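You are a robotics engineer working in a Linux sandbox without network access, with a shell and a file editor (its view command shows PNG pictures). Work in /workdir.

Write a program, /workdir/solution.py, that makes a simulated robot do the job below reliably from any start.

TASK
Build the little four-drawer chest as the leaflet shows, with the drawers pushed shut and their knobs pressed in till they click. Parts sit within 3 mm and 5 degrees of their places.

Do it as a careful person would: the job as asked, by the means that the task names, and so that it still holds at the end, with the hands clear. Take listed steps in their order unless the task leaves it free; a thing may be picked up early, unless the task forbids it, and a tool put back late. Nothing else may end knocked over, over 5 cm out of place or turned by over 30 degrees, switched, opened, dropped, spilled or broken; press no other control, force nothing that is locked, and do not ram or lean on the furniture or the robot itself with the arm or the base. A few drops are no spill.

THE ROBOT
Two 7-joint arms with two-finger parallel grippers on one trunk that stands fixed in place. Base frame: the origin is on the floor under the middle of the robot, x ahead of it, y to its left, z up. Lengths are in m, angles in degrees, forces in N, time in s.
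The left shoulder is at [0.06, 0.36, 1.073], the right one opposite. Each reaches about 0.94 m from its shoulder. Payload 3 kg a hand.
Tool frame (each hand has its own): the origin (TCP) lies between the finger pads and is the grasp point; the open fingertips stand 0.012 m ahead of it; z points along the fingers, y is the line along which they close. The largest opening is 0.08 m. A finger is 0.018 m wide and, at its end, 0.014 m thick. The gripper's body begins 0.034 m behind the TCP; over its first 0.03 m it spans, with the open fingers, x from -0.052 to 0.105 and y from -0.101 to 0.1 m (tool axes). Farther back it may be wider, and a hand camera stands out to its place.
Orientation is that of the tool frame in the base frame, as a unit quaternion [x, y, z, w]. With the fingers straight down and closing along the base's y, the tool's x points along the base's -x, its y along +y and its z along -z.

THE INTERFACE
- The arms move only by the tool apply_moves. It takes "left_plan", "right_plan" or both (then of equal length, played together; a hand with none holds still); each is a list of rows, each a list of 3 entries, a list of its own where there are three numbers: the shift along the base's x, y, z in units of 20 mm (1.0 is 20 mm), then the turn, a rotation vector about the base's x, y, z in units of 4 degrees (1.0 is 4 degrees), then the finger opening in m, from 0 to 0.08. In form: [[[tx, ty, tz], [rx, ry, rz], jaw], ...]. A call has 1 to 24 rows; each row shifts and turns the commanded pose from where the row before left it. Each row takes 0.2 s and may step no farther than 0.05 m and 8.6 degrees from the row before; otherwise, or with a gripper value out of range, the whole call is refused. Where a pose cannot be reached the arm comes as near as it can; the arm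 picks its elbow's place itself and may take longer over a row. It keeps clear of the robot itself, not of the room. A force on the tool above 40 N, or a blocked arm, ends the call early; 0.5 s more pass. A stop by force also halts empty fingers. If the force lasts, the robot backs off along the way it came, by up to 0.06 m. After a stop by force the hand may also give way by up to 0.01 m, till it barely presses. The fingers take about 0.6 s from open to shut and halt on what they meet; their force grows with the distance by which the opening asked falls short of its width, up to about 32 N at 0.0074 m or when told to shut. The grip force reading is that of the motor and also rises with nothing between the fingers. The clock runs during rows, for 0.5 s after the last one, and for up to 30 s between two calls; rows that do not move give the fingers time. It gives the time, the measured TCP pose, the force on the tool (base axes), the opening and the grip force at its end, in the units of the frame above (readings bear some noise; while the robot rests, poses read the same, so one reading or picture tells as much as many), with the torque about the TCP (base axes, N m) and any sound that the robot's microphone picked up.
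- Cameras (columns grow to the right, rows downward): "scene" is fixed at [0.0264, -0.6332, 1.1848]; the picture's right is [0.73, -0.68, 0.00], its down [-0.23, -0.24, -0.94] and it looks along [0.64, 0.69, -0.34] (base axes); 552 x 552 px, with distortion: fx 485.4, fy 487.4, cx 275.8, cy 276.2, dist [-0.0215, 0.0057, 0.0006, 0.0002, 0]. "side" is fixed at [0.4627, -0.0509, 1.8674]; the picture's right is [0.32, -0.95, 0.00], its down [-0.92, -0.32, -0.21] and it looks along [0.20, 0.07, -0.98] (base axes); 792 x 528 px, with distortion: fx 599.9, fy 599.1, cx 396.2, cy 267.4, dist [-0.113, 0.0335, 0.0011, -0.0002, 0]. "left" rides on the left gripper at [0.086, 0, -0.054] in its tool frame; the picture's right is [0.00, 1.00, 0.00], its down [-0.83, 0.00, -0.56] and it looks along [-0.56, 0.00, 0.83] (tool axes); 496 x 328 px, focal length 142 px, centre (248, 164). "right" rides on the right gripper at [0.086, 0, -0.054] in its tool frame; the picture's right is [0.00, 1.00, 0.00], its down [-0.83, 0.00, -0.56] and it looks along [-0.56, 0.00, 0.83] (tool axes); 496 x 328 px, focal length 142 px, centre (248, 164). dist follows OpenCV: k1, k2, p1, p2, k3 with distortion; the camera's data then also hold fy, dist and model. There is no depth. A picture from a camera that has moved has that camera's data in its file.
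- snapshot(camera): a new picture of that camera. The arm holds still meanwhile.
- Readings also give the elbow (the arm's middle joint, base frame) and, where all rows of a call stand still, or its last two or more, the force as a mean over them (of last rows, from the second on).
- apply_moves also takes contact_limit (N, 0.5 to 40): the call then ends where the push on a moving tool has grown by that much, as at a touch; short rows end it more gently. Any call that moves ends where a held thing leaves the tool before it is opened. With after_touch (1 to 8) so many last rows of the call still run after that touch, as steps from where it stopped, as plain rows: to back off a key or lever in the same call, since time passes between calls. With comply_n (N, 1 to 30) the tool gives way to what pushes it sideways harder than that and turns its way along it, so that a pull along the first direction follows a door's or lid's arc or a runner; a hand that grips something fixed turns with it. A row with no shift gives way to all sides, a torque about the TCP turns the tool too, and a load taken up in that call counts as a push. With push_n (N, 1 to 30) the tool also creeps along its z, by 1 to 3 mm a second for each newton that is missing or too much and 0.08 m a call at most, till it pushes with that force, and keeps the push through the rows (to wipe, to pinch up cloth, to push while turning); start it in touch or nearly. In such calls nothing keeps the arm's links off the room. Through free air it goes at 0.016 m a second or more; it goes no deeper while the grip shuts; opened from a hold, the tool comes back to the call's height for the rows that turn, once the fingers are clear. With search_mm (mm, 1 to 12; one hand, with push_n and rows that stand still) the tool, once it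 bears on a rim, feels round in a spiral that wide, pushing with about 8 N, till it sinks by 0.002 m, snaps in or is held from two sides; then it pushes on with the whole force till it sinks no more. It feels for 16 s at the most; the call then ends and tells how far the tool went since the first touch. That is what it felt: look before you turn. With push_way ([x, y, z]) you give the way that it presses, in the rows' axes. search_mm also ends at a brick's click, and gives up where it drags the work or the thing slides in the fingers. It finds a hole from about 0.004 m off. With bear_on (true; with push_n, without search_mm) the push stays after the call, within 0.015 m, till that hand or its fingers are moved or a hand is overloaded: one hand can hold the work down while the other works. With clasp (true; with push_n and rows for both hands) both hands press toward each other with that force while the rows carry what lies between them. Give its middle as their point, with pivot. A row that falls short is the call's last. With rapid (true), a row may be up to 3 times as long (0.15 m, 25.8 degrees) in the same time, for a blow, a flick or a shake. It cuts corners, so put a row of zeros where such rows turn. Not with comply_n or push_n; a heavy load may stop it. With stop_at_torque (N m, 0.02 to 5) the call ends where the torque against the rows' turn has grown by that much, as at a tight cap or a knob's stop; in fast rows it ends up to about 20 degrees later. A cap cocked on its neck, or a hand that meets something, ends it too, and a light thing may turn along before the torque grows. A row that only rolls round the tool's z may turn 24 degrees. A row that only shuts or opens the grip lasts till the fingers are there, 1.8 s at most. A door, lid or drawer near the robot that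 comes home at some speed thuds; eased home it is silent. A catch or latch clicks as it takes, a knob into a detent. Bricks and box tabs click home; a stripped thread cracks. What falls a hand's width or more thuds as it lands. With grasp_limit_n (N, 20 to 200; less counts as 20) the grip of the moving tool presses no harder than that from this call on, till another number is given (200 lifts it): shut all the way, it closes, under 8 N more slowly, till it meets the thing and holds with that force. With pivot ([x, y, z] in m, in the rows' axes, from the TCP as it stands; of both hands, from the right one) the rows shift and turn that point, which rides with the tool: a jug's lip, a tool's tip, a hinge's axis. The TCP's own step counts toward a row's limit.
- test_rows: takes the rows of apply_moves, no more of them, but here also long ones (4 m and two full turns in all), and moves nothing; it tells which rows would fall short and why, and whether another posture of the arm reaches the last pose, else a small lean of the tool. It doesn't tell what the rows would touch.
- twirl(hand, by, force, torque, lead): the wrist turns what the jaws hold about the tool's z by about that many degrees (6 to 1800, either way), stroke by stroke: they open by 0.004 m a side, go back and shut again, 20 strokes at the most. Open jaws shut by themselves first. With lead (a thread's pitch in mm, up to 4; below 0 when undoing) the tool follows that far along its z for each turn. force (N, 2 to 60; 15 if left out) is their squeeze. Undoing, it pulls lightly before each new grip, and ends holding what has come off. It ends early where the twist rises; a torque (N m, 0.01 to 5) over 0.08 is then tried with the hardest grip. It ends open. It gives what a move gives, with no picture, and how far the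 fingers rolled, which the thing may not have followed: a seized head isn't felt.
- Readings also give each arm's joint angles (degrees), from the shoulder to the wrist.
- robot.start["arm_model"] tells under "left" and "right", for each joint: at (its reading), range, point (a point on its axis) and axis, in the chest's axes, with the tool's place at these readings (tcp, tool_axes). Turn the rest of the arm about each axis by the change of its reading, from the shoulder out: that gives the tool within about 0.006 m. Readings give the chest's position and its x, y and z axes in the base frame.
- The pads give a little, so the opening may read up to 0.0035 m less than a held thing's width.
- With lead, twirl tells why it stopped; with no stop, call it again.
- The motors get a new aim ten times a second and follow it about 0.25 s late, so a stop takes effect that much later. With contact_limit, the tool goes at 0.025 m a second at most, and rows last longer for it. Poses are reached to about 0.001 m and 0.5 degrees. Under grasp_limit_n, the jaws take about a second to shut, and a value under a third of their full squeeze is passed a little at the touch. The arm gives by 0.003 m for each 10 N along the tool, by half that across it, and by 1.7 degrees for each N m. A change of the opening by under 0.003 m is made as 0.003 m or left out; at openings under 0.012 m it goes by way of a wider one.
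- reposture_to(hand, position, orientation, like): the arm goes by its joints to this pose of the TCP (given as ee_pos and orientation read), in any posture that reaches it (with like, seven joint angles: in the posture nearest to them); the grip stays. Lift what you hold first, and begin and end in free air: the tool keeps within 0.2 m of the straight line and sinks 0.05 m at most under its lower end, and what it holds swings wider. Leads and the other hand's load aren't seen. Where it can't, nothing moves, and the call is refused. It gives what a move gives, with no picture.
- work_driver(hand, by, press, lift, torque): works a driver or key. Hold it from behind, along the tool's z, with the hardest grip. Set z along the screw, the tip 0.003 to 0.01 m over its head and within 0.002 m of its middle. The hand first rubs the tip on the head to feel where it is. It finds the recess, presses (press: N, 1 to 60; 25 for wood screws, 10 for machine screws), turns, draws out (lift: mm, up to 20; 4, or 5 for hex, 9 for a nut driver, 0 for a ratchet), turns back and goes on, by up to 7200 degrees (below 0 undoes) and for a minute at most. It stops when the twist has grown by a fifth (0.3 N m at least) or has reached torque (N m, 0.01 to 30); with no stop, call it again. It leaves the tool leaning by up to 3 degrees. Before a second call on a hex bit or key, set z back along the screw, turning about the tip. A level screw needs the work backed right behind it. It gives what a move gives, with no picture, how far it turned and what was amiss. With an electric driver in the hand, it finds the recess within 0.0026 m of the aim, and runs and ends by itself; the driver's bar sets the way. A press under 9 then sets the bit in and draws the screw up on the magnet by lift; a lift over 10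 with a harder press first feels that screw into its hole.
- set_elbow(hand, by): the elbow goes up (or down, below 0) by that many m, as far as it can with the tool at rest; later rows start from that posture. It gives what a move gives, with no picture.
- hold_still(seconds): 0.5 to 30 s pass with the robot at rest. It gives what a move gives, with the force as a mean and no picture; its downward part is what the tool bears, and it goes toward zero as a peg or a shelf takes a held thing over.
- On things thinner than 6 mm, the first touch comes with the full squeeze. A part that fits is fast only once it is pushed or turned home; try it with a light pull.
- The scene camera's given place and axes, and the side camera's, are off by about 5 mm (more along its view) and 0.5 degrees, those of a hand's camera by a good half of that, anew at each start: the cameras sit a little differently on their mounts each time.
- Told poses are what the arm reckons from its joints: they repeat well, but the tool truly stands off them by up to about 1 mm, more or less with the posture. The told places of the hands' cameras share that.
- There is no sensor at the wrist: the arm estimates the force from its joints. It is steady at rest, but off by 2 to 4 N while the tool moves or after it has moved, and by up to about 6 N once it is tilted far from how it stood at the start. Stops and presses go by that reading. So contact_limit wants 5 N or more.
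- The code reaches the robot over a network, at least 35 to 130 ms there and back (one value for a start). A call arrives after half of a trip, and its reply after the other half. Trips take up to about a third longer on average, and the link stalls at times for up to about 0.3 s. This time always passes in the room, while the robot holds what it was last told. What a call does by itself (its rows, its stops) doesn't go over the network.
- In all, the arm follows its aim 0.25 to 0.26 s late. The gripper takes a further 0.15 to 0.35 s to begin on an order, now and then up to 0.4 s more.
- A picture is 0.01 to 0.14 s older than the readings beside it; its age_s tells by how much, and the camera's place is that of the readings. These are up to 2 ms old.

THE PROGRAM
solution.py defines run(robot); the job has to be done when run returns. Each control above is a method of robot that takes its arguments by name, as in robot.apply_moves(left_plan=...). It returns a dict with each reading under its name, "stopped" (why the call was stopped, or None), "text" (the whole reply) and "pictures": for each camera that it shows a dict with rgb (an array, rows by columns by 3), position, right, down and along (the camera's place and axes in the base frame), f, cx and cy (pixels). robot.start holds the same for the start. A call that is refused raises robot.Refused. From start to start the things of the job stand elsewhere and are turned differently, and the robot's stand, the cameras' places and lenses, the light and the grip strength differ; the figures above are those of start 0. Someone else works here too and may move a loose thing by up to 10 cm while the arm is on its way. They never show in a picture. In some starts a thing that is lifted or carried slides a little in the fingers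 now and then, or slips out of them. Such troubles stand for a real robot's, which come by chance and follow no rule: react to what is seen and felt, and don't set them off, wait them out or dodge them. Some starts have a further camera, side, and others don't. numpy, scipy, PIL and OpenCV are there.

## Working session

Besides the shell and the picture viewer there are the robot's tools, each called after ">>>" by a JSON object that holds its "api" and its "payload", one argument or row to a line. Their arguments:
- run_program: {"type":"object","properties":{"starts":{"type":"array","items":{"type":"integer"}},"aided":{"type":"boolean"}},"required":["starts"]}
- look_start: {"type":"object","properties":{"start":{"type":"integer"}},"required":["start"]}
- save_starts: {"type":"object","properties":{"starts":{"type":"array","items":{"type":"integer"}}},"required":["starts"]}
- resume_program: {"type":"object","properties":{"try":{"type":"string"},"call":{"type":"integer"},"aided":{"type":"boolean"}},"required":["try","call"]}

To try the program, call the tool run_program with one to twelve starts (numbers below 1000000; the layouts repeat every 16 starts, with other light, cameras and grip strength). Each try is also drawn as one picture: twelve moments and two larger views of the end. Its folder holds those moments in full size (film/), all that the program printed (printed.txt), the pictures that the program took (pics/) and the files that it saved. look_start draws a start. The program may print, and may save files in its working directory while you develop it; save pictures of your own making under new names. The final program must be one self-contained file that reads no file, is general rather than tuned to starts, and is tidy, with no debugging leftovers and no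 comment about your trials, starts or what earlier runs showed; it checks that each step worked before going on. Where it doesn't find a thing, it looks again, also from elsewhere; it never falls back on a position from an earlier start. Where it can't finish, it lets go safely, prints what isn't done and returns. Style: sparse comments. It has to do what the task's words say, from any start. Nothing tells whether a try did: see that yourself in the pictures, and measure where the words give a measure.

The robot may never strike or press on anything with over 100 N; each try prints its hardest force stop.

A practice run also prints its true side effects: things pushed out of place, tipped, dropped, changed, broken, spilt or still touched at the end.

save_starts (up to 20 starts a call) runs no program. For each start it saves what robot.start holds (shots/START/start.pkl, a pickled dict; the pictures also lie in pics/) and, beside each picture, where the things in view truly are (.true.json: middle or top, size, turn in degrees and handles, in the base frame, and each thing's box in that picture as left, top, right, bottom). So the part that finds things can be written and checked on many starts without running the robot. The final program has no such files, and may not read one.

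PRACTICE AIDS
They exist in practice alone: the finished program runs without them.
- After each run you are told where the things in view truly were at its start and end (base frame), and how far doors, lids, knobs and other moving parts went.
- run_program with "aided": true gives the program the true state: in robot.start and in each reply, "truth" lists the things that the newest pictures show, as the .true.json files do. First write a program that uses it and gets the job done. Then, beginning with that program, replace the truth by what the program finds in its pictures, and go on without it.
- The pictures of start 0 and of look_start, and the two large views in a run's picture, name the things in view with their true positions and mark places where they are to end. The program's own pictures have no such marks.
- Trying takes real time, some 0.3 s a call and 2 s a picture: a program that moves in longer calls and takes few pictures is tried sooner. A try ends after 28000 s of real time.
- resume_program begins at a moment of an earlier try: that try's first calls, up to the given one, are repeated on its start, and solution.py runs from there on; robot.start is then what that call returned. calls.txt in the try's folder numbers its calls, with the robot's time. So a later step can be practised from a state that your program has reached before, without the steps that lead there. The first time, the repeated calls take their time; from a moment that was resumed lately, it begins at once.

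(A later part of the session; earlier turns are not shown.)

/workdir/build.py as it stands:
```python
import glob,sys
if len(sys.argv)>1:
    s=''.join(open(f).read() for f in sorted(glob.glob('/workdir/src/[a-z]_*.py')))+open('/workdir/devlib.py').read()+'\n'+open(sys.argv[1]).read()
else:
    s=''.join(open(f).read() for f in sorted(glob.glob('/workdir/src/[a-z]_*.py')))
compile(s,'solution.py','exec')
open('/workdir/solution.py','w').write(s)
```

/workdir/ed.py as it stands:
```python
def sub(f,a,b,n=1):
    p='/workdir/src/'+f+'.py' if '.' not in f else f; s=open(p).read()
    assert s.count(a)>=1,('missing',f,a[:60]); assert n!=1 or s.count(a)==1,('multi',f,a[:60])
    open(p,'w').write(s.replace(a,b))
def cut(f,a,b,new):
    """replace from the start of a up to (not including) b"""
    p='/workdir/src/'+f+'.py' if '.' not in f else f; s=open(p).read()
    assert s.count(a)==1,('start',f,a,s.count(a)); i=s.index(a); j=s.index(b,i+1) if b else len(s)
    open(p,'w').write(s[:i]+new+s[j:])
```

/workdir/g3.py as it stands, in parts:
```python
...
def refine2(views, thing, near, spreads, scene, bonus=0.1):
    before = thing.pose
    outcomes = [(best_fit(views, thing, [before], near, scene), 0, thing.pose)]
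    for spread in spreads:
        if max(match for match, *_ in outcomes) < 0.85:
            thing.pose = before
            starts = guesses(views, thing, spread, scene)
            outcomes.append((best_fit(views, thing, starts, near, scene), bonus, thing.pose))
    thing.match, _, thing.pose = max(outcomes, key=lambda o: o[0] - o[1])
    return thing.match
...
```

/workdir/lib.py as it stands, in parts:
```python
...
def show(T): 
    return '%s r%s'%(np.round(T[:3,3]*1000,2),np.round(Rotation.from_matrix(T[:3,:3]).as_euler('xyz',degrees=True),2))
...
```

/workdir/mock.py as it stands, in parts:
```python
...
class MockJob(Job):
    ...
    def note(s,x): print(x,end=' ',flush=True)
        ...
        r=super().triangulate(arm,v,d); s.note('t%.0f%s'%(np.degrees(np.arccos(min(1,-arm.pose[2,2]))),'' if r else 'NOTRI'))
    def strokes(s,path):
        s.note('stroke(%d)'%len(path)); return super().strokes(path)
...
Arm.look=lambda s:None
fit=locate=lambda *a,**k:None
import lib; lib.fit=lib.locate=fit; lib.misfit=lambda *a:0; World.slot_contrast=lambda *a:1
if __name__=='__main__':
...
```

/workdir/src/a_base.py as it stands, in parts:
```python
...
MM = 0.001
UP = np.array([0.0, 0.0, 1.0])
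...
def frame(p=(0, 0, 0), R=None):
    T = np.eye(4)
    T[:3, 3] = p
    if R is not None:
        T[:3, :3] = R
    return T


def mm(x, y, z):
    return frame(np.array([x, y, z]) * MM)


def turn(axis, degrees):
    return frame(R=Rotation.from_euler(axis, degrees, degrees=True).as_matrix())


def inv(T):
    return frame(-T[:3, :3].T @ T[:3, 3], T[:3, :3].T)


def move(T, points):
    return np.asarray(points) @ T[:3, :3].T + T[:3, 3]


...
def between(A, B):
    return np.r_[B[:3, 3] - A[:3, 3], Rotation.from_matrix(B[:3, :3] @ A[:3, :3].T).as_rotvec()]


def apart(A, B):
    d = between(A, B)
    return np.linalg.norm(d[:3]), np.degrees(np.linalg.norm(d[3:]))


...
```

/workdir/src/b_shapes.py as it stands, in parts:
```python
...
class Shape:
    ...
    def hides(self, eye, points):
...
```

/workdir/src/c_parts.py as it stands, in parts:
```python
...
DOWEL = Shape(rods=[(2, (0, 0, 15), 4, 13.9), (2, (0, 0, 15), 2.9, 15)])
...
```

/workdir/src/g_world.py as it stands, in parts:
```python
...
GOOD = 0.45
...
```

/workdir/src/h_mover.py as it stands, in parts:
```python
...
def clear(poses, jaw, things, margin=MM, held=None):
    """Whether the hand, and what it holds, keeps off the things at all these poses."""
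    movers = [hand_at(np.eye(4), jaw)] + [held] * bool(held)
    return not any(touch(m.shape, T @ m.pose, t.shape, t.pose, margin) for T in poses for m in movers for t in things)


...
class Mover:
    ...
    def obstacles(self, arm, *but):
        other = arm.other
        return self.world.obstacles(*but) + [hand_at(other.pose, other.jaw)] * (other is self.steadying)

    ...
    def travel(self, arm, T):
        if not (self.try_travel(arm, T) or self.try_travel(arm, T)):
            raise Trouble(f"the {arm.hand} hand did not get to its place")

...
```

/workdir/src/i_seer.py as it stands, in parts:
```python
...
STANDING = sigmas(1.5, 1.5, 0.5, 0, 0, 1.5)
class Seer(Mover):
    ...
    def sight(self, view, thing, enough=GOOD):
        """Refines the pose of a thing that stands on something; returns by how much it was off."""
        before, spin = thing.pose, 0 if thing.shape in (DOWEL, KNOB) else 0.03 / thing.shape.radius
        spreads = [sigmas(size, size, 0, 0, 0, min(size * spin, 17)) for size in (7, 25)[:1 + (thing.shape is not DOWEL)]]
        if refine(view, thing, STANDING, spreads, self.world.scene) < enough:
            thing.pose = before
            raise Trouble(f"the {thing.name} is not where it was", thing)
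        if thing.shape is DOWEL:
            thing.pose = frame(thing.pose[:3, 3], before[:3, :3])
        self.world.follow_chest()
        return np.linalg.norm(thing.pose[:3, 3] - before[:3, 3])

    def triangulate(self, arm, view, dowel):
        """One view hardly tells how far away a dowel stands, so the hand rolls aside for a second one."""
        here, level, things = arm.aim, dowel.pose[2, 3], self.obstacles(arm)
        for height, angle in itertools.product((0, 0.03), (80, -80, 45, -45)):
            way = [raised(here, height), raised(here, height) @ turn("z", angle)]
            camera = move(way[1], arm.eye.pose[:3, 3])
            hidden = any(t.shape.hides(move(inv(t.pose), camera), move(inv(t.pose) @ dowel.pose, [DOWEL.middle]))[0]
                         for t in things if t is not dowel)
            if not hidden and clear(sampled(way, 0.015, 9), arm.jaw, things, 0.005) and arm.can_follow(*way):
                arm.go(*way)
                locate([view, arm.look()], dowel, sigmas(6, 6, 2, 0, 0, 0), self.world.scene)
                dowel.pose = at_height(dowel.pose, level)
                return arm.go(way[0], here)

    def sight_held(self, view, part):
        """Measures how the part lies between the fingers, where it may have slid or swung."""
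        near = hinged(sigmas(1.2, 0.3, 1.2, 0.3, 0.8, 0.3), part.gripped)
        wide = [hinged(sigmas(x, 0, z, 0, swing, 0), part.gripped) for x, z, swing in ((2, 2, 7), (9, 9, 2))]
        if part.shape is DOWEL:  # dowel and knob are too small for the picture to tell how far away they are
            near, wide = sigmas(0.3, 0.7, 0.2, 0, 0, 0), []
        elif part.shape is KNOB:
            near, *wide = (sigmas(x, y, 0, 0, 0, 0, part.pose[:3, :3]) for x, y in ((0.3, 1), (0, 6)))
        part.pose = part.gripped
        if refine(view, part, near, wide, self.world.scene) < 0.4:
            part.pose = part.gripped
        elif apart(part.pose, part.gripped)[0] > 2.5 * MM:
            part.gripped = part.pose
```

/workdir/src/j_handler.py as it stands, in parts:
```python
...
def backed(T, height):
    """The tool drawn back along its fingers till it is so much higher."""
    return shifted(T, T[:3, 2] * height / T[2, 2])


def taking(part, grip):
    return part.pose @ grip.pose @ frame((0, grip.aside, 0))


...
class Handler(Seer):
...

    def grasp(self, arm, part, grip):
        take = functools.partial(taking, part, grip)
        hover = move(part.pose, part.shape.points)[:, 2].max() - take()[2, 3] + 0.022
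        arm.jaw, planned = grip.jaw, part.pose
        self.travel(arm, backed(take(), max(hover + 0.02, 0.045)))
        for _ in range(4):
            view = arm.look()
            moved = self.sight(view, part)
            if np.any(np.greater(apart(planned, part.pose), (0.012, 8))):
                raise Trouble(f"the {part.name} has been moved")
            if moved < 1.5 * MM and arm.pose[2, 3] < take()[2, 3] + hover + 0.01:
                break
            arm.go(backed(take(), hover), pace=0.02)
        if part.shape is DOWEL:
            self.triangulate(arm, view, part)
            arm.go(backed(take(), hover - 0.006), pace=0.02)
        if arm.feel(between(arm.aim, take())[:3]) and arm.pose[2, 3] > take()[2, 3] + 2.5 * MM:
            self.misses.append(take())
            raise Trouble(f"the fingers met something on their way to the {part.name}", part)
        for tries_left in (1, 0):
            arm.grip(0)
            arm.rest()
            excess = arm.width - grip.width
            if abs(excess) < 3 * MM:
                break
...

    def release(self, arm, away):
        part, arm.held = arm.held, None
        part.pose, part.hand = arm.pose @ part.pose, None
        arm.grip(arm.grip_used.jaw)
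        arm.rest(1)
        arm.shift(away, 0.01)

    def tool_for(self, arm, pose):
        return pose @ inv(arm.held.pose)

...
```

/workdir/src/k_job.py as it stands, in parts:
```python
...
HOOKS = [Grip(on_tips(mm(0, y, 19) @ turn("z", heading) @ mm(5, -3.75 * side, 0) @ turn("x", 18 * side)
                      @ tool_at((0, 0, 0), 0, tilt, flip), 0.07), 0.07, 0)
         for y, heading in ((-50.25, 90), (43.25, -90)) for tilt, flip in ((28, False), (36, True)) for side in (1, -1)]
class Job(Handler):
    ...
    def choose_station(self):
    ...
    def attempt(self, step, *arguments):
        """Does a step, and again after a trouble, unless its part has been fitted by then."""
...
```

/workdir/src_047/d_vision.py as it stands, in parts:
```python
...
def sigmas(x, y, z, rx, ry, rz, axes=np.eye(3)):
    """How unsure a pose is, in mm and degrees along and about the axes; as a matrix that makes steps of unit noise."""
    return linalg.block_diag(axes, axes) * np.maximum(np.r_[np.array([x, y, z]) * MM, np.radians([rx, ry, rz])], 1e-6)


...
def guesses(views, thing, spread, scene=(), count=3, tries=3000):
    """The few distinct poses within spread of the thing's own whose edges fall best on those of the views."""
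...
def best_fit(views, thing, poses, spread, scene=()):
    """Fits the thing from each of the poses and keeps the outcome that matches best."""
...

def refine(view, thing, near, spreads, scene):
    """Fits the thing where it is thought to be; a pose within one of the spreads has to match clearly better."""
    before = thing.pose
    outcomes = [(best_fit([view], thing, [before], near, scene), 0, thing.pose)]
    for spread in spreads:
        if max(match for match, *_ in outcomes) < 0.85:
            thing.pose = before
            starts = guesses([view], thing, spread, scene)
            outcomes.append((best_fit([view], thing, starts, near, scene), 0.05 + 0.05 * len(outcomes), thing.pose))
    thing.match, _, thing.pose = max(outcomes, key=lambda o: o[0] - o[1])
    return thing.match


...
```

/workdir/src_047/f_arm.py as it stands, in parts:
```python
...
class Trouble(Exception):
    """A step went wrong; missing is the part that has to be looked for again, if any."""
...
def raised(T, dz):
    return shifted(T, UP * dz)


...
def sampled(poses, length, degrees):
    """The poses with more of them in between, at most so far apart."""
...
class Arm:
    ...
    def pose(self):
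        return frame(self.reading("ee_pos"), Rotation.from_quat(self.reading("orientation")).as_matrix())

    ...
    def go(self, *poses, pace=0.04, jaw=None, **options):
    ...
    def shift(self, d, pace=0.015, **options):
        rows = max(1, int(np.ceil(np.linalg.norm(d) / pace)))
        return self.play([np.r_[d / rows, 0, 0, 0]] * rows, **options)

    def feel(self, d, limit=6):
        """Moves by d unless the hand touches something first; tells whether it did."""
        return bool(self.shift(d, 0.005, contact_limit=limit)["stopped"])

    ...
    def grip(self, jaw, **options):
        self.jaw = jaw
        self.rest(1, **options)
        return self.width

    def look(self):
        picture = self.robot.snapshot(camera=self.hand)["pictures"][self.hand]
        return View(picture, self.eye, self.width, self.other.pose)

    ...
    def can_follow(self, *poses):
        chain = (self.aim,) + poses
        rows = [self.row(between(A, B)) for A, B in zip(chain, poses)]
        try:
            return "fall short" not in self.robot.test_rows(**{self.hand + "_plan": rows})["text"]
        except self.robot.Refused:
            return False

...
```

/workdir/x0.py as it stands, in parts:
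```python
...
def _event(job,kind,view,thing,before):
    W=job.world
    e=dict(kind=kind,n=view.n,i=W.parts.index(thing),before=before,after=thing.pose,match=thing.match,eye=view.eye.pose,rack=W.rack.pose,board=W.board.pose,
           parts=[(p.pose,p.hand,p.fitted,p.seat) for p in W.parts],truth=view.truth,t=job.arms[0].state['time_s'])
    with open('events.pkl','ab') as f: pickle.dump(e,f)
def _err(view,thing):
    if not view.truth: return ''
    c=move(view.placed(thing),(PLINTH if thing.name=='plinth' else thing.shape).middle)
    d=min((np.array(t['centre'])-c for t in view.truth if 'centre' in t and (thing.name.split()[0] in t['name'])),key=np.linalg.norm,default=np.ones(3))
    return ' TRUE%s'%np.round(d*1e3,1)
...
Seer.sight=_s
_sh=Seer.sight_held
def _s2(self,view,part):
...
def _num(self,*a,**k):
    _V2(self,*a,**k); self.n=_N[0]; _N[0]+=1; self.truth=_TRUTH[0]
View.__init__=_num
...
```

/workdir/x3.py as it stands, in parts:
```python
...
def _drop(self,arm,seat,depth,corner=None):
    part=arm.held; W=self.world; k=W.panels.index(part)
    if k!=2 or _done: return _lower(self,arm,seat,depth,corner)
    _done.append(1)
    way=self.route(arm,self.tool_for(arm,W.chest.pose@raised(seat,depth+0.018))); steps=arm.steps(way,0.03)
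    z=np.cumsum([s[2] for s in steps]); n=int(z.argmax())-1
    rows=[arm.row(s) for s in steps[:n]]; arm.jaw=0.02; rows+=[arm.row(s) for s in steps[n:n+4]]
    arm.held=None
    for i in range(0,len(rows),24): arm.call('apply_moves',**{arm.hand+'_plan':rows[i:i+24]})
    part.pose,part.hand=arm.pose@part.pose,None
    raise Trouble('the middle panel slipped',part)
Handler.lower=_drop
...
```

```bash
cd /workdir; export OMP_NUM_THREADS=1; cat ed.py; python3 - <<'E'
from ed import *
sub('src/d_vision.py','''def refine(view, thing, near, spreads, scene):''','''def refine(views, thing, near, spreads, scene):''')
sub('src/d_vision.py','''best_fit([view], thing, [before], near, scene), 0,''','''best_fit(views, thing, [before], near, scene), 0,''')
sub('src/d_vision.py','''guesses([view], thing, spread, scene)
            outcomes.append((best_fit([view], thing''','''guesses(views, thing, spread, scene)
            outcomes.append((best_fit(views, thing''')
sub('src/i_seer.py','''refine(view, thing, STANDING''','''refine([view], thing, STANDING''')
sub('src/i_seer.py','''refine(view, part, near''','''refine([view], part, near''')
sub('src/i_seer.py','''            thing.pose = frame(thing.pose[:3, 3], before[:3, :3])
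''','''            thing.pose = before
''')
cut('src/i_seer.py','    def triangulate(','    def sight_held(','''    def sight_dowel(self, arm, dowel, here):
        """One view hardly tells how far away a dowel stands: the hand comes down to here and rolls aside for more."""
        views, before, things = [arm.look()], dowel.pose, self.obstacles(arm)
        arm.go(here, pace=0.02)
        views.append(arm.look())
        for height, angle in itertools.product((0, 0.03), (80, -80, 45, -45)):
            way = [raised(here, height), raised(here, height) @ turn("z", angle)]
            camera = move(way[1], arm.eye.pose[:3, 3])
            hidden = any(t.shape.hides(move(inv(t.pose), camera), move(inv(t.pose) @ dowel.pose, [DOWEL.middle]))[0]
                         for t in things if t is not dowel)
            if not hidden and clear(sampled(way, 0.015, 9), arm.jaw, things, 0.005) and arm.can_follow(*way):
                arm.go(*way)
                views.append(arm.look())
                arm.go(way[0], here)
                break
        if refine(views, dowel, sigmas(2, 2, 2, 0, 0, 0), [sigmas(5, 5, 2, 0, 0, 0)], self.world.scene) < GOOD:
            dowel.pose = before
            raise Trouble("the dowel is not where it was", dowel)
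        dowel.pose = frame((*dowel.pose[:2, 3], before[2, 3]), before[:3, :3])

''')
cut('src/j_handler.py','    def grasp(self, arm, part, grip):','        if arm.feel(between(arm.aim, take())','''    def approach(self, arm, part, grip):
        """Brings the open fingers to just over the part, as the hand's camera sees it."""
        take, planned = functools.partial(taking, part, grip), part.pose
        hover = move(part.pose, part.shape.points)[:, 2].max() - take()[2, 3] + 0.022
        arm.jaw = grip.jaw
        self.travel(arm, backed(take(), max(hover + 0.02, 0.045)))
        if part.shape is DOWEL:
            self.sight_dowel(arm, part, backed(take(), hover))
            return arm.go(backed(take(), hover - 0.006), pace=0.02)
        for _ in range(4):
            moved = self.sight(arm.look(), part)
            if np.any(np.greater(apart(planned, part.pose), (0.012, 8))):
                raise Trouble(f"the {part.name} has been moved")
            if moved < 1.5 * MM and arm.pose[2, 3] < take()[2, 3] + hover + 0.01:
                break
            arm.go(backed(take(), hover), pace=0.02)

    def grasp(self, arm, part, grip):
        self.approach(arm, part, grip)
        take = taking(part, grip)
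''')
s=open('src/j_handler.py').read(); a=s.index('        take = taking(part, grip)\n        if arm.feel'); b=s.index('    def release(')
s=s[:a]+s[a:b].replace('take()','take')+s[b:]; open('src/j_handler.py','w').write(s)
s=open('mock.py').read(); a=s.index('    def triangulate('); b=s.index('    def strokes(')
s=s[:a]+s[b:]; s=s.replace('fit=locate=lambda *a,**k:None','fit=locate=lambda *a,**k:None\nimport lib; lib.refine=lambda *a:1'); open('mock.py','w').write(s)
s=open('x0.py').read()
s=s.replace("_sh=Seer.sight_held","""_sd=Seer.sight_dowel
def _s3(self,arm,dowel,here):
    b=dowel.pose
    try: _sd(self,arm,dowel,here)
    finally:
        view=_V[0]; note('sight v%d dowel m%.2f %s%s'%(view.n,dowel.match,show(dowel.pose),_err(view,dowel))); _event(self,'sight',view,dowel,b)
Seer.sight_dowel=_s3; _V=[None]
_sh=Seer.sight_held""").replace("self.truth=_TRUTH[0]","self.truth=_TRUTH[0]; _V[0]=self")
open('x0.py','w').write(s)
E
grep -n "refine(" src/*.py; sed -n '/def approach/,/def release/p' src/j_handler.py | tail -32; sh mall.sh
```

```text
def sub(f,a,b,n=1):
    p='/workdir/src/'+f+'.py' if '.' not in f else f; s=open(p).read()
    assert s.count(a)>=1,('missing',f,a[:60]); assert n!=1 or s.count(a)==1,('multi',f,a[:60])
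    open(p,'w').write(s.replace(a,b))
def cut(f,a,b,new):
    """replace from the start of a up to (not including) b"""
    p='/workdir/src/'+f+'.py' if '.' not in f else f; s=open(p).read()
    assert s.count(a)==1,('start',f,a,s.count(a)); i=s.index(a); j=s.index(b,i+1) if b else len(s)
    open(p,'w').write(s[:i]+new+s[j:])
src/d_vision.py:249:def refine(views, thing, near, spreads, scene):
src/i_seer.py:76:        if refine([view], thing, STANDING, spreads, self.world.scene) < enough:
src/i_seer.py:99:        if refine(views, dowel, sigmas(2, 2, 2, 0, 0, 0), [sigmas(5, 5, 2, 0, 0, 0)], self.world.scene) < GOOD:
src/i_seer.py:113:        if refine([view], part, near, wide, self.world.scene) < 0.4:
                break
            arm.go(backed(take(), hover), pace=0.02)

    def grasp(self, arm, part, grip):
        self.approach(arm, part, grip)
        take = taking(part, grip)
        if arm.feel(between(arm.aim, take)[:3]) and arm.pose[2, 3] > take[2, 3] + 2.5 * MM:
            self.misses.append(take)
            raise Trouble(f"the fingers met something on their way to the {part.name}", part)
        for tries_left in (1, 0):
            arm.grip(0)
            arm.rest()
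            excess = arm.width - grip.width
            if abs(excess) < 3 * MM:
                break
            arm.grip(grip.jaw)
            if excess < 0 or not tries_left:
                self.misses.append(take)
                raise Trouble(f"the fingers missed the {part.name}", part)
            arm.shift(UP * 2 * MM)  # they may have shut on its holder
        arm.grip_used, arm.held, part.origin = grip, part, part.pose
        offset = (inv(arm.pose) @ take)[:3, 3] * (1, 0, 1)
        part.pose = part.gripped = shifted(inv(grip.pose), offset)
        part.hand = arm.hand
        if arm.other.held:
            giver, arm.other.held = arm.other, None
            giver.grip(giver.grip_used.jaw)
            giver.shift(-giver.pose[:3, 2] * 0.1)
        taken = arm.aim
        arm.go(raised(taken, 0.012), lifted(taken), pace=0.008)

    def release(self, arm, away):
== 0 stroke(39) PANELS L:dowe L:dowe L:top H R:draw R:draw R:draw R:draw down H R:draw KNOBS down H R:knob | sim 656 real 13
== 1 station(100 8 20) 7.7s R:dowe* down stroke(27) R:left R:righ R:midd R:back R:dowe R:dowe R:top hold(-65 45 t30) R:draw R:draw down hold(-65 45 t30) R:draw* R:draw down hold(-65 45 t30) R:draw* R:draw down hold(-65 45 t30) R:draw R:knob R:knob down hold(-65 45 t30) R:knob** R:knob down hold(-65 45 t30) R:knob R:knob down hold(-65 45 t30) R:knob | sim 898 real 44
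== 2 R:dowe down R:dowe down stroke(38) L:left* L:righ L:midd L:back L:dowe R:dowe L:top H R:draw R:draw R:draw R:draw down H R:draw* KNOBS down H R:knob | sim 740 real 16
== 3 R:dowe down stroke(36) stroke(13) PANELS L:dowe L:dowe L:top H R:draw* R:draw R:draw R:draw down H R:draw* KNOBS* | sim 659 real 14
== 4 R:dowe down stroke(46) PANELS R:dowe L:dowe L:top H R:draw R:draw R:draw* R:draw down H R:draw R:knob R:knob R:knob down H R:knob R:knob down H R:knob* | sim 760 real 15
== 5 L:dowe down L:dowe down stroke(51) PANELS L:dowe L:dowe L:top H R:draw R:draw R:draw R:draw down H R:draw R:knob R:knob R:knob* R:knob down H R:knob* | sim 737 real 16
== 6 stroke(12) PANELS L:dowe L:dowe L:top H R:draw* R:draw R:draw R:draw down H R:draw* R:knob R:knob R:knob* R:knob down H R:knob* | sim 652 real 13
== 7 L:dowe down stroke(11) PANELS L:dowe L:dowe L:top H R:draw* R:draw R:draw R:draw down H R:draw KNOBS* | sim 636 real 14
== 8 L:dowe down stroke(11) stroke(8) PANELS L:dowe L:dowe L:top H R:draw* R:draw R:draw R:draw down H R:draw* KNOBS down H R:knob* | sim 683 real 14
== 9 R:dowe down stroke(20) stroke(12) PANELS L:dowe L:dowe L:top H R:draw R:draw R:draw R:draw down H R:draw KNOBS* | sim 651 real 13
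== 10 L:dowe down stroke(24) PANELS L:dowe L:dowe L:top H R:draw R:draw R:draw R:draw down H R:draw KNOBS* | sim 632 real 13
== 11 L:dowe down stroke(21) stroke(13) PANELS L:dowe L:dowe L:top H R:draw* R:draw R:draw R:draw down H R:draw KNOBS* | sim 645 real 18
== 12 L:dowe down stroke(19) L:left L:righ L:midd R:back L:dowe L:dowe L:top H R:draw* R:draw R:draw down H R:draw* R:draw down H R:draw R:knob R:knob* R:knob down H R:knob* R:knob down H R:knob | sim 815 real 21
== 13 L:dowe down R:dowe down stroke(33) PANELS L:dowe R:dowe L:top H R:draw R:draw R:draw R:draw down H R:draw KNOBS* | sim 698 real 13
== 14 R:dowe down R:dowe down stroke(10) PANELS L:dowe R:dowe L:top H R:draw R:draw R:draw* R:draw down H R:draw R:knob R:knob R:knob down H R:knob R:knob down H R:knob* | sim 781 real 15
== 15 R:dowe down R:dowe down stroke(12) stroke(5) PANELS R:dowe R:dowe L:top H R:draw* R:draw R:draw R:draw R:knob R:knob* R:knob down H R:knob* R:knob down H R:knob* | sim 766 real 19
```

```bash
cd /workdir; export OMP_NUM_THREADS=1; (cat x0.py; cat <<'E'

# a deliberate drop of the middle panel, leaning, to practise the recovery
_lower=Handler.lower; _done=[]
def _drop(self,arm,seat,depth,corner=None):
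    part=arm.held; W=self.world; k=W.panels.index(part)
    if k!=2 or _done: return _lower(self,arm,seat,depth,corner)
    _done.append(1)
    P=raised(part.origin,0.03); arm.go(self.tool_for(arm,P)); P=P@mm(32,0,0)@turn('y',-22); arm.go(self.tool_for(arm,P))
    arm.held=None; part.pose,part.hand=arm.pose@part.pose,None; arm.grip(0.08); arm.shift(UP*0.05)
    raise Trouble('the middle panel slipped',part)
Handler.lower=_drop
def _b(self):
    self.attempt(self.find_bench); self.attempt(self.survey); self.choose_station(); self.attempt(self.bring_plinth)
    for panel in self.world.panels[:3]: self.attempt(self.fit_panel,panel)
Job.build=_b
E
) > x3.py; python3 build.py x3.py
```

```text
(no output)
```

>>> {"api": "run_program", "payload": {
  "starts": [7,10],
  "aided": true
}}

```text
start 7: the program ran to its end; ended at 386 s after 294 calls; force stops 0; side effects: none; picture: runs/049_start7/film.png
truly, at the start (base frame, m): chest plinth middle [0.825, 0.044, 0.751], turned -88.0 degrees; left side panel middle [0.68, 0.422, 0.801], turned -90.0 degrees; right side panel middle [0.68, 0.298, 0.801], turned -90.0 degrees; middle panel middle [0.677, 0.36, 0.801], turned -90.0 degrees; back panel middle [0.692, 0.22, 0.797], turned 0.0 degrees; dowel middle [0.774, 0.16, 0.755], turned 43.0 degrees; dowel middle [0.686, 0.199, 0.764], turned -132.0 degrees; chest top middle [0.872, 0.327, 0.768], turned 174.0 degrees; small drawer middle [0.832, -0.121, 0.771], turned -90.0 degrees; small drawer middle [0.832, -0.194, 0.771], turned -90.0 degrees; small drawer middle [0.832, -0.267, 0.771], turned -90.0 degrees; small drawer middle [0.832, -0.34, 0.771], turned -90.0 degrees; drawer knob middle [0.706, -0.12, 0.758], turned -90.0 degrees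; drawer knob middle [0.706, -0.193, 0.758], turned -90.0 degrees; drawer knob middle [0.706, -0.266, 0.758], turned -90.0 degrees; drawer knob middle [0.706, -0.339, 0.758], turned -90.0 degrees
truly, at the end (base frame, m): chest plinth middle [0.726, 0.074, 0.751], turned -90.0 degrees; left side panel middle [0.729, 0.138, 0.806], turned -90.0 degrees; right side panel middle [0.73, 0.009, 0.806], turned -90.0 degrees; middle panel middle [0.722, 0.074, 0.806], turned -90.0 degrees; back panel middle [0.692, 0.22, 0.797], turned 0.0 degrees; dowel middle [0.641, -0.103, 0.755], turned 44.0 degrees; dowel middle [0.686, 0.199, 0.764], turned -132.0 degrees; chest top middle [0.872, 0.327, 0.768], turned 174.0 degrees; small drawer middle [0.832, -0.121, 0.771], turned -90.0 degrees; small drawer middle [0.832, -0.194, 0.771], turned -90.0 degrees; small drawer middle [0.832, -0.267, 0.771], turned -90.0 degrees; small drawer middle [0.832, -0.34, 0.771], turned -90.0 degrees; drawer knob middle [0.706, -0.12, 0.758], turned -90.0 degrees; drawer knob middle [0.706, -0.193, 0.758], turned -90.0 degrees; drawer knob middle [0.706, -0.266, 0.758], turned -90.0 degrees; drawer knob middle [0.706, -0.339, 0.758], turned -90.0 degrees
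_be15 ey65 g_p154 pan186 pan215 trouble: the middle panel slipped
pan379

start 10: the program ran to its end; ended at 409 s after 294 calls; force stops 0; side effects: none; picture: runs/049_start10/film.png
truly, at the start (base frame, m): chest plinth middle [0.716, 0.089, 0.751], turned -8.0 degrees; left side panel middle [0.638, 0.462, 0.801], turned -90.0 degrees; right side panel middle [0.638, 0.338, 0.801], turned -90.0 degrees; middle panel middle [0.635, 0.4, 0.801], turned -90.0 degrees; back panel middle [0.65, 0.26, 0.797], turned 0.0 degrees; dowel middle [0.628, 0.207, 0.755], turned 138.0 degrees; dowel middle [0.733, 0.267, 0.764], turned 92.0 degrees; chest top middle [0.823, 0.345, 0.768], turned -179.0 degrees; small drawer middle [0.782, -0.071, 0.771], turned -90.0 degrees; small drawer middle [0.782, -0.144, 0.771], turned -90.0 degrees; small drawer middle [0.782, -0.217, 0.771], turned -90.0 degrees; small drawer middle [0.782, -0.29, 0.771], turned -90.0 degrees; drawer knob middle [0.656, -0.07, 0.758], turned -90.0 degrees; drawer knob middle [0.656, -0.143, 0.758], turned -90.0 degrees; drawer knob middle [0.656, -0.216, 0.758], turned -90.0 degrees; drawer knob middle [0.656, -0.289, 0.758], turned -90.0 degrees
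truly, at the end (base frame, m): chest plinth middle [0.679, 0.116, 0.751], turned -91.0 degrees; left side panel middle [0.683, 0.18, 0.806], turned -91.0 degrees; right side panel middle [0.681, 0.051, 0.806], turned -91.0 degrees; middle panel middle [0.676, 0.116, 0.806], turned -91.0 degrees; back panel middle [0.65, 0.26, 0.797], turned 0.0 degrees; dowel middle [0.592, -0.068, 0.755], turned 139.0 degrees; dowel middle [0.733, 0.267, 0.764], turned 92.0 degrees; chest top middle [0.823, 0.345, 0.768], turned -179.0 degrees; small drawer middle [0.782, -0.071, 0.771], turned -90.0 degrees; small drawer middle [0.782, -0.144, 0.771], turned -90.0 degrees; small drawer middle [0.782, -0.217, 0.771], turned -90.0 degrees; small drawer middle [0.782, -0.29, 0.771], turned -90.0 degrees; drawer knob middle [0.656, -0.07, 0.758], turned -90.0 degrees; drawer knob middle [0.656, -0.143, 0.758], turned -90.0 degrees; drawer knob middle [0.656, -0.216, 0.758], turned -90.0 degrees; drawer knob middle [0.656, -0.289, 0.758], turned -90.0 degrees
_be16 ey74 g_p168 pan203 pan234 trouble: the middle panel slipped
pan400
```

```bash
cd /workdir; for r in 049_start7 049_start10; do python3 tv.py $r 0 1000 | grep -A200 "TROUBLE the middle" | cut -c1-150 | head -32; echo; done
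```

```text
# TROUBLE the middle slipped
260.1 l n7 [681.7 379.7 949.4] r[179.8 10.1 -99.8] F[-0.6 0.6 -0.1] w799 
261.7 l set_e n0 {hand: left, by: 0.25} [681.7 379.8 949.7] r[179.8 10.1 -99.8] F[-1.8 0 -1.4] w799 left hand out of reach, approached as far as the a
#S v45 middle m0.88 [680.8 327.6 766.2] r[20.9 -89.7 -111.7] T[-0.4 0.4 0.6]
#S v46 middle m0.92 [680.8 327.3 766] r[20.9 -89.7 -111.6] T[-0.4 0.7 0.8]
301.6 l n3 {cl: 6} [709.8 383.5 789] r[179.8 -27.9 179.3] F[-2 -0.7 -0.6] w185 
#H v47 middle m0.92 off [-2.2 -0.2 0.1] r[0.1 0.1 -2.5] T[-0.5 0.4 1.1]
315.1 r n3 [410.8 -358.5 1058.7] r[180 0 -179.9] F[0.1 -0.4 1.1] w800 
320.6 r repos n0 {hand: right} [695.6 -222.1 1059.5] r[-134 12.2 9.6] F[-0.4 1 0.9] w800 
#S v48 middle m0.82 [674.9 43.7 908] r[2.5 -44.7 87.1] T[-0.3 0.9 1.1]
#S v49 middle m0.73 [674.7 43.1 908.1] r[2.5 -44.7 87.8] T[-0.5 1.5 1]
328.0 r n12 {cl: 6} [701.3 -20.2 970.9] r[-134.1 12.4 9.7] F[0.6 -0.3 1.1] w320 
#H v50 middle m0.79 off [-0.1 2.2 -0.1] r[0.5 0 0] T[-0.6 0.2 0.9]
#S v50 plinth m0.72 [728.6 72.5 739.3] r[-89.5] T[-0.6 0.5 0.7]
#H v51 middle m0.73 off [-0.1 -3.1 -2.9] r[-3.7 0 0.1] T[1.2 0.8 3.6]
#S v51 plinth m0.78 [728.5 72.2 739.1] r[-89.5] T[-0.5 0.8 0.9]
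#H v52 middle m0.89 off [-0.3 3.5 -0.9] r[1.5 0.1 0.1] T[-1 0.4 1.2]
#S v52 plinth m0.77 [728.7 72.4 739.2] r[-89.3] T[-0.7 0.6 0.8]
#H v53 middle m0.79 off [-0.3 3.2 -0.7] r[1.2 0.1 0.1] T[-0.5 0.4 1.3]
#S v53 plinth m0.72 [728.6 72 739.5] r[-89.4] T[-0.6 1 0.5]
359.0 r n1 [698.2 77.7 860.6] r[-174.6 15.3 -178.3] F[0 0.3 -1.3] w120 
360.4 r n3 {cl: 5} [697.9 78.2 851.4] r[-174.6 15.3 -178.3] F[-0.2 -0.3 0.3] w120 TOUCH3
363.1 r n11 {p: 6} [697.9 74.2 851.1] r[-179.8 14.1 -179.5] F[1.5 0.3 6] w120 
364.3 r n3 {p: 12} [698 74.3 851] r[-179.7 14 -179.5] F[1.5 -0.8 10.6] w120 
#H v54 middle m0.82 off [0.1 3.3 0.5] r[1.6 -0.1 0.1] T[0.3 0.4 0.6]
#S v54 plinth m0.72 [728.4 72.3 739.4] r[-89.4] T[-0.4 0.7 0.6]
#H v55 middle m0.76 off [-0.1 4.3 0.2] r[2 0 0.1] T[-0.3 0.2 0.6]
#S v55 plinth m0.76 [728.7 72.4 739.5] r[-89.5] T[-0.7 0.6 0.5]
#H v56 middle m0.78 off [-0.1 4 0.3] r[1.9 0 0.1] T[0.5 0.3 0.4]
#S v56 plinth m0.79 [728.1 72.2 739] r[-89.4] T[-0.1 0.8 1]
369.2 r n1 [698.9 78.8 860] r[-174.8 14.8 -178.4] F[1.2 -0.6 -2] w120 
370.6 r n3 {cl: 5} [698.5 78.6 851.4] r[-174.9 14.7 -178.4] F[-0.6 0.4 0.5] w120 TOUCH3

# TROUBLE the middle slipped
#S v45 middle m0.68 [637.6 360.8 766.8] r[-77.9 -89.6 -12.1] T[0.4 0.2 0.1]
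#S v46 middle m0.70 [638.3 360.8 767] r[-77.9 -89.6 -12.2] T[-0.4 0.2 -0.1]
325.4 l n3 {cl: 6} [662.6 417.3 787.9] r[-179.7 12.5 0.3] F[0.4 -1.3 -1.8] w183 
#H v47 middle m0.60 off [-0.4 -0.5 -0.1] r[-0.1 -0 -0.2] T[-0.4 0.2 0.9]
340.7 r n3 [410.2 -360.1 1059.9] r[179.9 0 -180] F[-1.2 0.3 -0.8] w800 
343.5 r repos n0 {hand: right} [644.9 -199.9 1059.9] r[133.8 -10.8 -169.1] F[0.8 -0.6 2.4] w800 
#S v48 middle m0.68 [625 87.7 909.5] r[0 -45.2 89.8] T[0.1 0.2 -0.1]
#S v49 middle m0.64 [625.7 87.9 909.4] r[0 -45.2 89.6] T[-0.5 1 -0]
351.3 r n11 {cl: 6} [650.4 24.2 972.3] r[133.9 -10.3 -169.5] F[1.1 -1.9 0.9] w320 
#H v50 middle m0.76 off [-0.2 9.1 4.4] r[5.3 0 0] T[-3.5 -0 -4]
#S v50 plinth m0.80 [681 114 740.3] r[-90.3] T[1 0 -0.3]
#H v51 middle m0.74 off [-0.3 9 4.8] r[5.2 0 0] T[-4.1 0.2 -3.4]
#S v51 plinth m0.69 [681.2 114 740.4] r[-90.3] T[0.8 0 -0.4]
378.1 r n1 [651.6 119.5 858.4] r[174.9 -11.3 0.6] F[-1.1 1.7 -0.8] w121 
379.4 r n3 {cl: 5} [652.3 119.3 854.7] r[175 -11.3 0.6] F[-1.5 1.8 -0.5] w121 TOUCH3
382.3 r n11 {p: 6} [650.5 115.7 851.2] r[179.6 -9.9 -0.3] F[-0.2 -0.8 4.9] w121 
383.5 r n3 {p: 12} [650.9 115.9 851.1] r[179.6 -9.8 -0.3] F[-0.8 -2.4 10.7] w121 
#H v52 middle m0.73 off [-0.4 9.1 4.5] r[5.4 0 0.1] T[-2.6 -0.3 -2.3]
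#S v52 plinth m0.69 [680.9 114.1 740.3] r[-90.3] T[1.1 -0.1 -0.3]
#H v53 middle m0.89 off [-0.3 5.1 2.4] r[3.1 -0 0.1] T[-0.5 -0.1 -0.8]
#S v53 plinth m0.70 [681 114.4 740.6] r[-90.4] T[1 0.6 -0.6]
#H v54 middle m0.81 off [-0.4 5 2.3] r[3.1 -0 0.1] T[0.2 0.3 -0.5]
#S v54 plinth m0.72 [681 114.6 740.3] r[-90.4] T[1 0.4 -0.3]
389.6 r n1 [651.8 120.6 859.7] r[174.9 -13.5 0.5] F[-1.7 1.4 -1] w121 
391.1 r n3 {cl: 5} [651.9 121.4 851.2] r[174.8 -13.4 0.6] F[-2.1 1.9 -0.2] w121 TOUCH3
394.0 r n11 {p: 6} [650.3 117.3 844.2] r[179.7 -12.3 -0.5] F[-4.1 0.5 3.1] w121 
395.2 r n3 {p: 12} [650.2 117.3 844] r[179.8 -12.4 -0.6] F[-6 -0.9 11.3] w121 
#S v55 plinth m0.79 [678.9 115.4 740.3] r[-90.9] T[0.1 0.6 -0.3]
# noroute r [410 -359.9 1090] r[-180 0 -180]
404.5 r n9 [645.2 116.4 1060.3] r[-180 -11.9 -0.5] F[-1.9 1.2 -1.2] w320 
408.8 r repos n0 {hand: right} [409.8 -360 1089.7] r[180 0 -179.9] F[-0.2 1.4 1.7] w320 
```

View /workdir/runs/049_start10/film.png

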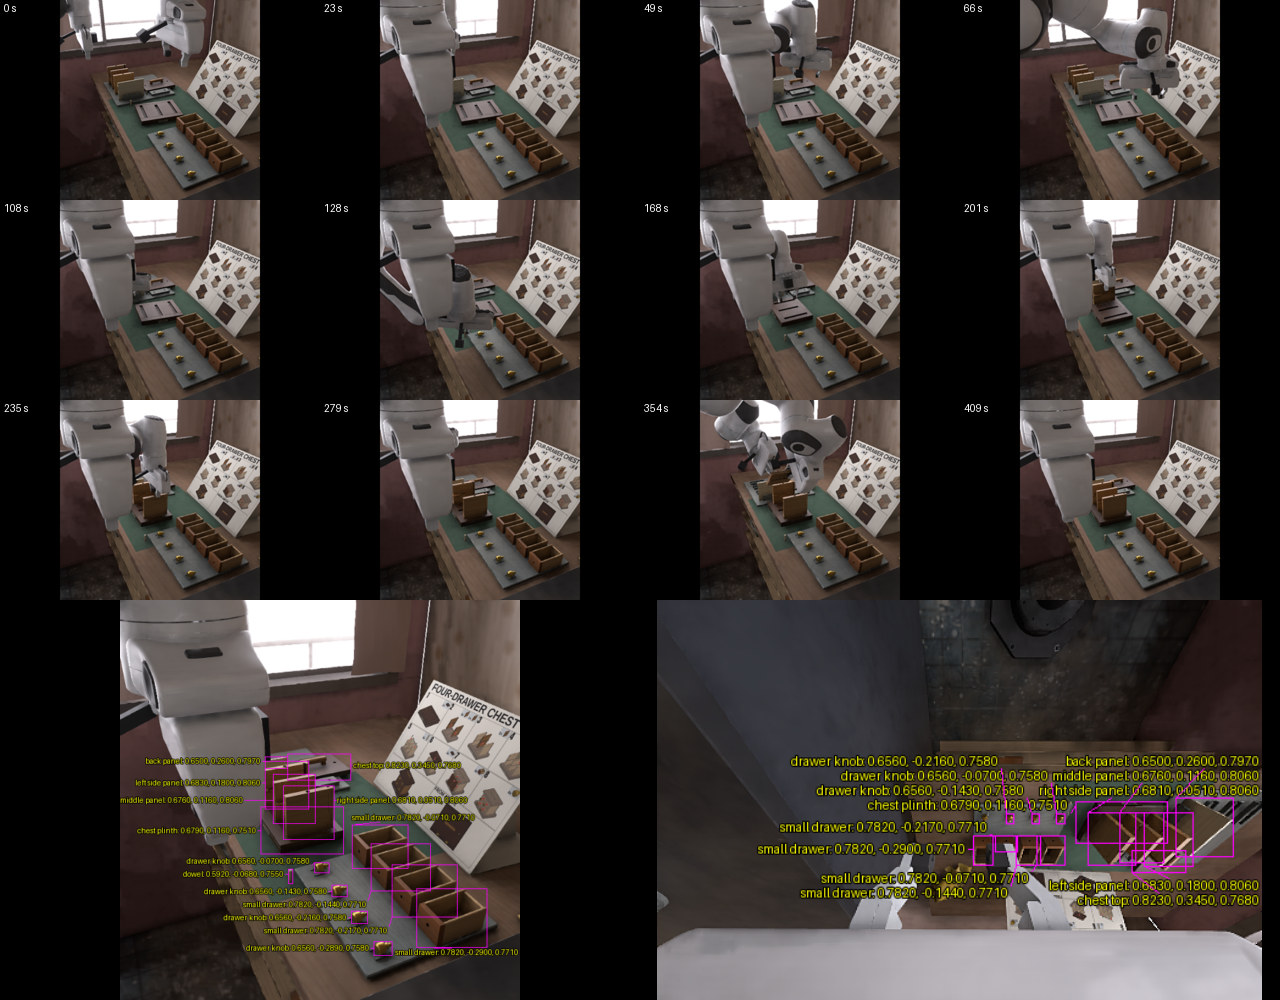

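```bash
cd /workdir; export OMP_NUM_THREADS=1; (cat x0.py; cat <<'E'

# the first strokes by hook only
_st=Job.strokes; _n=[0]
def _hooks(self,path):
    _n[0]+=1; options=_st(self,path)
    if _n[0]<=2:
        hooks=[o for o in options if any(o[2][0] is h for h in HOOKS)]; print('hooks',len(hooks),len(path))
        return itertools.chain(hooks,_st(self,path))
    return options
Job.strokes=_hooks
def _b(self):
    self.attempt(self.find_bench); self.attempt(self.survey); self.choose_station(); self.attempt(self.bring_plinth)
Job.build=_b
E
) > x4.py; python3 build.py x4.py
```

```text
(no output)
```

>>> {"api": "run_program", "payload": {
  "starts": [7,9],
  "aided": true
}}

```text
start 7: the program ran to its end; ended at 201 s after 152 calls; force stops 0; side effects: none; picture: runs/050_start7/film.png
truly, at the start (base frame, m): chest plinth middle [0.825, 0.044, 0.751], turned -88.0 degrees; left side panel middle [0.68, 0.422, 0.801], turned -90.0 degrees; right side panel middle [0.68, 0.298, 0.801], turned -90.0 degrees; middle panel middle [0.677, 0.36, 0.801], turned -90.0 degrees; back panel middle [0.692, 0.22, 0.797], turned 0.0 degrees; dowel middle [0.774, 0.16, 0.755], turned 43.0 degrees; dowel middle [0.686, 0.199, 0.764], turned -132.0 degrees; chest top middle [0.872, 0.327, 0.768], turned 174.0 degrees; small drawer middle [0.832, -0.121, 0.771], turned -90.0 degrees; small drawer middle [0.832, -0.194, 0.771], turned -90.0 degrees; small drawer middle [0.832, -0.267, 0.771], turned -90.0 degrees; small drawer middle [0.832, -0.34, 0.771], turned -90.0 degrees; drawer knob middle [0.706, -0.12, 0.758], turned -90.0 degrees; drawer knob middle [0.706, -0.193, 0.758], turned -90.0 degrees; drawer knob middle [0.706, -0.266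, 0.758], turned -90.0 degrees; drawer knob middle [0.706, -0.339, 0.758], turned -90.0 degrees
truly, at the end (base frame, m): chest plinth middle [0.731, 0.07, 0.751], turned -90.0 degrees; left side panel middle [0.68, 0.422, 0.801], turned -90.0 degrees; right side panel middle [0.68, 0.298, 0.801], turned -90.0 degrees; middle panel middle [0.677, 0.36, 0.801], turned -90.0 degrees; back panel middle [0.692, 0.22, 0.797], turned 0.0 degrees; dowel middle [0.641, -0.103, 0.755], turned 43.0 degrees; dowel middle [0.686, 0.199, 0.764], turned -132.0 degrees; chest top middle [0.872, 0.327, 0.768], turned 174.0 degrees; small drawer middle [0.832, -0.121, 0.771], turned -90.0 degrees; small drawer middle [0.832, -0.194, 0.771], turned -90.0 degrees; small drawer middle [0.832, -0.267, 0.771], turned -90.0 degrees; small drawer middle [0.832, -0.34, 0.771], turned -90.0 degrees; drawer knob middle [0.706, -0.12, 0.758], turned -90.0 degrees; drawer knob middle [0.706, -0.193, 0.758], turned -90.0 degrees; drawer knob middle [0.706, -0.266, 0.758], turned -90.0 degrees; drawer knob middle [0.706, -0.339, 0.758], turned -90.0 degrees
_be15 ey64 hooks 16 11
hooks 16 5
g_p194

start 9: the program ran to its end; ended at 213 s after 152 calls; force stops 0; side effects: none; picture: runs/050_start9/film.png
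truly, at the start (base frame, m): chest plinth middle [0.828, 0.005, 0.751], turned 176.0 degrees; left side panel middle [0.695, 0.41, 0.801], turned -91.0 degrees; right side panel middle [0.693, 0.286, 0.801], turned -91.0 degrees; middle panel middle [0.691, 0.348, 0.801], turned -91.0 degrees; back panel middle [0.704, 0.208, 0.797], turned -1.0 degrees; dowel middle [0.79, 0.194, 0.764], turned 100.0 degrees; dowel middle [0.697, 0.024, 0.755], turned 153.0 degrees; chest top middle [0.864, 0.335, 0.768], turned -64.0 degrees; small drawer middle [0.832, -0.121, 0.771], turned -90.0 degrees; small drawer middle [0.832, -0.194, 0.771], turned -90.0 degrees; small drawer middle [0.832, -0.267, 0.771], turned -90.0 degrees; small drawer middle [0.832, -0.34, 0.771], turned -90.0 degrees; drawer knob middle [0.706, -0.12, 0.758], turned -90.0 degrees; drawer knob middle [0.706, -0.193, 0.758], turned -90.0 degrees; drawer knob middle [0.706, -0.266, 0.758], turned -90.0 degrees; drawer knob middle [0.706, -0.339, 0.758], turned -90.0 degrees
truly, at the end (base frame, m): chest plinth middle [0.729, 0.062, 0.751], turned -90.0 degrees; left side panel middle [0.696, 0.414, 0.801], turned -91.0 degrees; right side panel middle [0.693, 0.29, 0.801], turned -91.0 degrees; middle panel middle [0.691, 0.352, 0.801], turned -91.0 degrees; back panel middle [0.703, 0.212, 0.797], turned -1.0 degrees; dowel middle [0.789, 0.198, 0.764], turned 99.0 degrees; dowel middle [0.641, -0.109, 0.755], turned 151.0 degrees; chest top middle [0.864, 0.338, 0.768], turned -65.0 degrees; small drawer middle [0.832, -0.121, 0.771], turned -90.0 degrees; small drawer middle [0.832, -0.194, 0.771], turned -90.0 degrees; small drawer middle [0.832, -0.267, 0.771], turned -90.0 degrees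; small drawer middle [0.832, -0.34, 0.771], turned -90.0 degrees; drawer knob middle [0.706, -0.12, 0.758], turned -90.0 degrees; drawer knob middle [0.706, -0.193, 0.758], turned -90.0 degrees; drawer knob middle [0.706, -0.266, 0.758], turned -90.0 degrees; drawer knob middle [0.706, -0.339, 0.758], turned -90.0 degrees
_be16 ey70 hooks 0 20
hooks 8 13
g_p206
```

```bash
cd /workdir; for r in 050_start7 050_start9; do python3 tv.py $r 100 1000 | grep -E "plinth|\{" | cut -c1-130 | tail -24; echo; done
```

```text
110.4 l n4 {cl: 6} [774.6 159.9 770.6] r[-179.9 36.1 -120] F[-0.4 0.3 -0.8] w243 
122.6 l n6 {cl: 5} [641.7 -102.4 770] r[-179.9 36.1 -120] F[-0.7 -0.3 0.9] w070 TOUCH6
134.7 l repos n0 {hand: left} [409.9 362 1088.8] r[-180 0.1 -179.8] F[-1.2 0.1 -0.6] w240 
#S v20 plinth m0.85 [825 43.9 738.6] r[-88.4] T[0 0.1 1.4]
#S v21 plinth m0.80 [825.8 43.7 738.8] r[-88.3] T[-0.8 0.3 1.2]
145.7 r n3 {cl: 6} [781.7 81 787.4] r[160 26.5 172.5] F[1.1 0.7 0.1] w700 TOUCH3
146.9 r n3 {p: 8} [782.1 81 787.2] r[159.9 26.6 172.4] F[-3.4 -1 8.5] w698 
150.4 r n15 {p: 8} [716.2 99.3 787.4] r[159.9 26.9 172.6] F[3.1 -0.9 4.7] w698 
#S v22 plinth m0.81 [763.6 61.3 738.9] r[-90] T[1.4 0.7 1.1]
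#S v23 plinth m0.86 [765 61.8 738.9] r[-90.2] T[-0 0.2 1.1]
#S v24 plinth m0.71 [765.4 61.7 739.2] r[-90.2] T[-0.4 0.3 0.8]
169.6 l n3 {cl: 6} [722.1 99.6 787.8] r[160 26.6 170.3] F[-0.3 -1.1 0.6] w702 TOUCH3
170.7 l n3 {p: 8} [722.3 99.5 787.4] r[160.4 26.5 170.7] F[-2.7 -0.9 7.1] w698 
173.1 l n9 {p: 8} [688.4 108 787.5] r[160.7 27 171.3] F[2.4 -0.1 7.5] w700 
#S v25 plinth m0.76 [737.1 68.5 738.6] r[-92] T[-1.1 -0.5 1.4]
#S v26 plinth m0.65 [736 67.8 738.9] r[-91.9] T[0 0.2 1.1]
#S v27 plinth m0.70 [736 67.9 739] r[-91.8] T[0 0.1 1]
190.9 r n3 {cl: 6} [732.2 67.5 772] r[179.8 22.3 -91.6] F[-0.1 1.2 1.2] w549 TOUCH3
192.1 r n3 {p: 8} [732.6 67.5 771.7] r[-179.9 22.4 -91.5] F[-2.8 -0.4 7.2] w543 
193.0 r n2 {p: 8} [727.9 69.2 771.5] r[-180 22.5 -89.9] F[4.1 0.4 7.1] w545 
#S v28 plinth m0.59 [731.3 69.4 738.7] r[-89.8] T[-0.3 0.6 1.3]

112.0 r n4 {cl: 6} [697.3 25.1 770.5] r[179.9 0.1 179.9] F[0.1 1 2.2] w243 
122.3 r n6 {cl: 5} [641.6 -108.1 770.4] r[179.9 0.1 179.9] F[-1.7 -0.2 2] w069 TOUCH6
#S v20 plinth m0.85 [828.3 5.4 739.2] r[175.8] T[-0.3 -0.4 0.8]
#S v21 plinth m0.90 [828.6 5.3 739.4] r[175.8] T[-0.6 -0.3 0.6]
142.1 l n3 {cl: 6} [761.7 28.8 773.1] r[180 22 175.8] F[0.4 1.1 1.2] w300 TOUCH3
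143.3 l n3 {p: 8} [761.7 28.9 772.6] r[180 22.1 175.8] F[-2.1 2.8 7.7] w300 
148.8 l n24 {p: 8} [712.7 -3.3 772.6] r[-179.6 22.2 -125] F[0.1 3.1 8.6] w300 
149.8 l n2 {p: 8} [711.4 -5.7 772.5] r[-179.5 22 -119.8] F[-2.5 3 12.2] w300 
#S v22 plinth m0.82 [762.1 43.6 739.4] r[-121.3] T[-0.1 -0.6 0.6]
#S v23 plinth m0.91 [762.1 43.3 739.2] r[-121.2] T[-0.1 -0.3 0.8]
#S v24 plinth m0.89 [762.6 43.3 739.3] r[-121.4] T[-0.6 -0.3 0.7]
171.0 r n3 {cl: 6} [706.5 33 788.1] r[-159.8 26.5 158.2] F[0.8 -1 1.9] w702 TOUCH3
172.2 r n3 {p: 8} [706.4 33.1 787.7] r[-160.3 26.6 157.8] F[-0.5 -0.6 8] w699 
174.9 r n10 {p: 8} [676.4 49.9 787.9] r[-160.4 27 157.2] F[4.6 -5.2 9.8] w696 
#S v25 plinth m0.83 [734.6 56.7 739.4] r[-122.6] T[0.4 -1.7 0.6]
178.1 l set_e n0 {hand: left, by: 0.25} [410 358.5 1089.6] r[-179.5 0.1 179.7] F[-0.5 -0.1 0.2] w300 left hand out of reach, appro
#S v26 plinth m0.72 [734.6 55.7 739.4] r[-122.6] T[0.4 -0.7 0.6]
#S v27 plinth m0.83 [734.8 55.8 739.5] r[-122.5] T[0.2 -0.8 0.5]
196.1 l n3 {cl: 6} [732.1 58.3 772.4] r[179.9 22.3 57.2] F[0.8 0.3 2.2] w549 TOUCH3
197.3 l n3 {p: 8} [732.4 58.3 772.3] r[179.9 22.4 57.2] F[-1.9 1.5 8.4] w552 
202.8 l n24 {p: 8} [739.5 51.2 772.3] r[179.9 22.3 90] F[0.6 -1.3 8.3] w549 
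204.2 l n4 {p: 8} [726.9 62.8 772.3] r[179.8 22.3 89.9] F[2.5 -3.6 6.9] w549 
#S v28 plinth m0.81 [728.3 61.7 739.4] r[-89.7] T[0.7 0.3 0.6]
```

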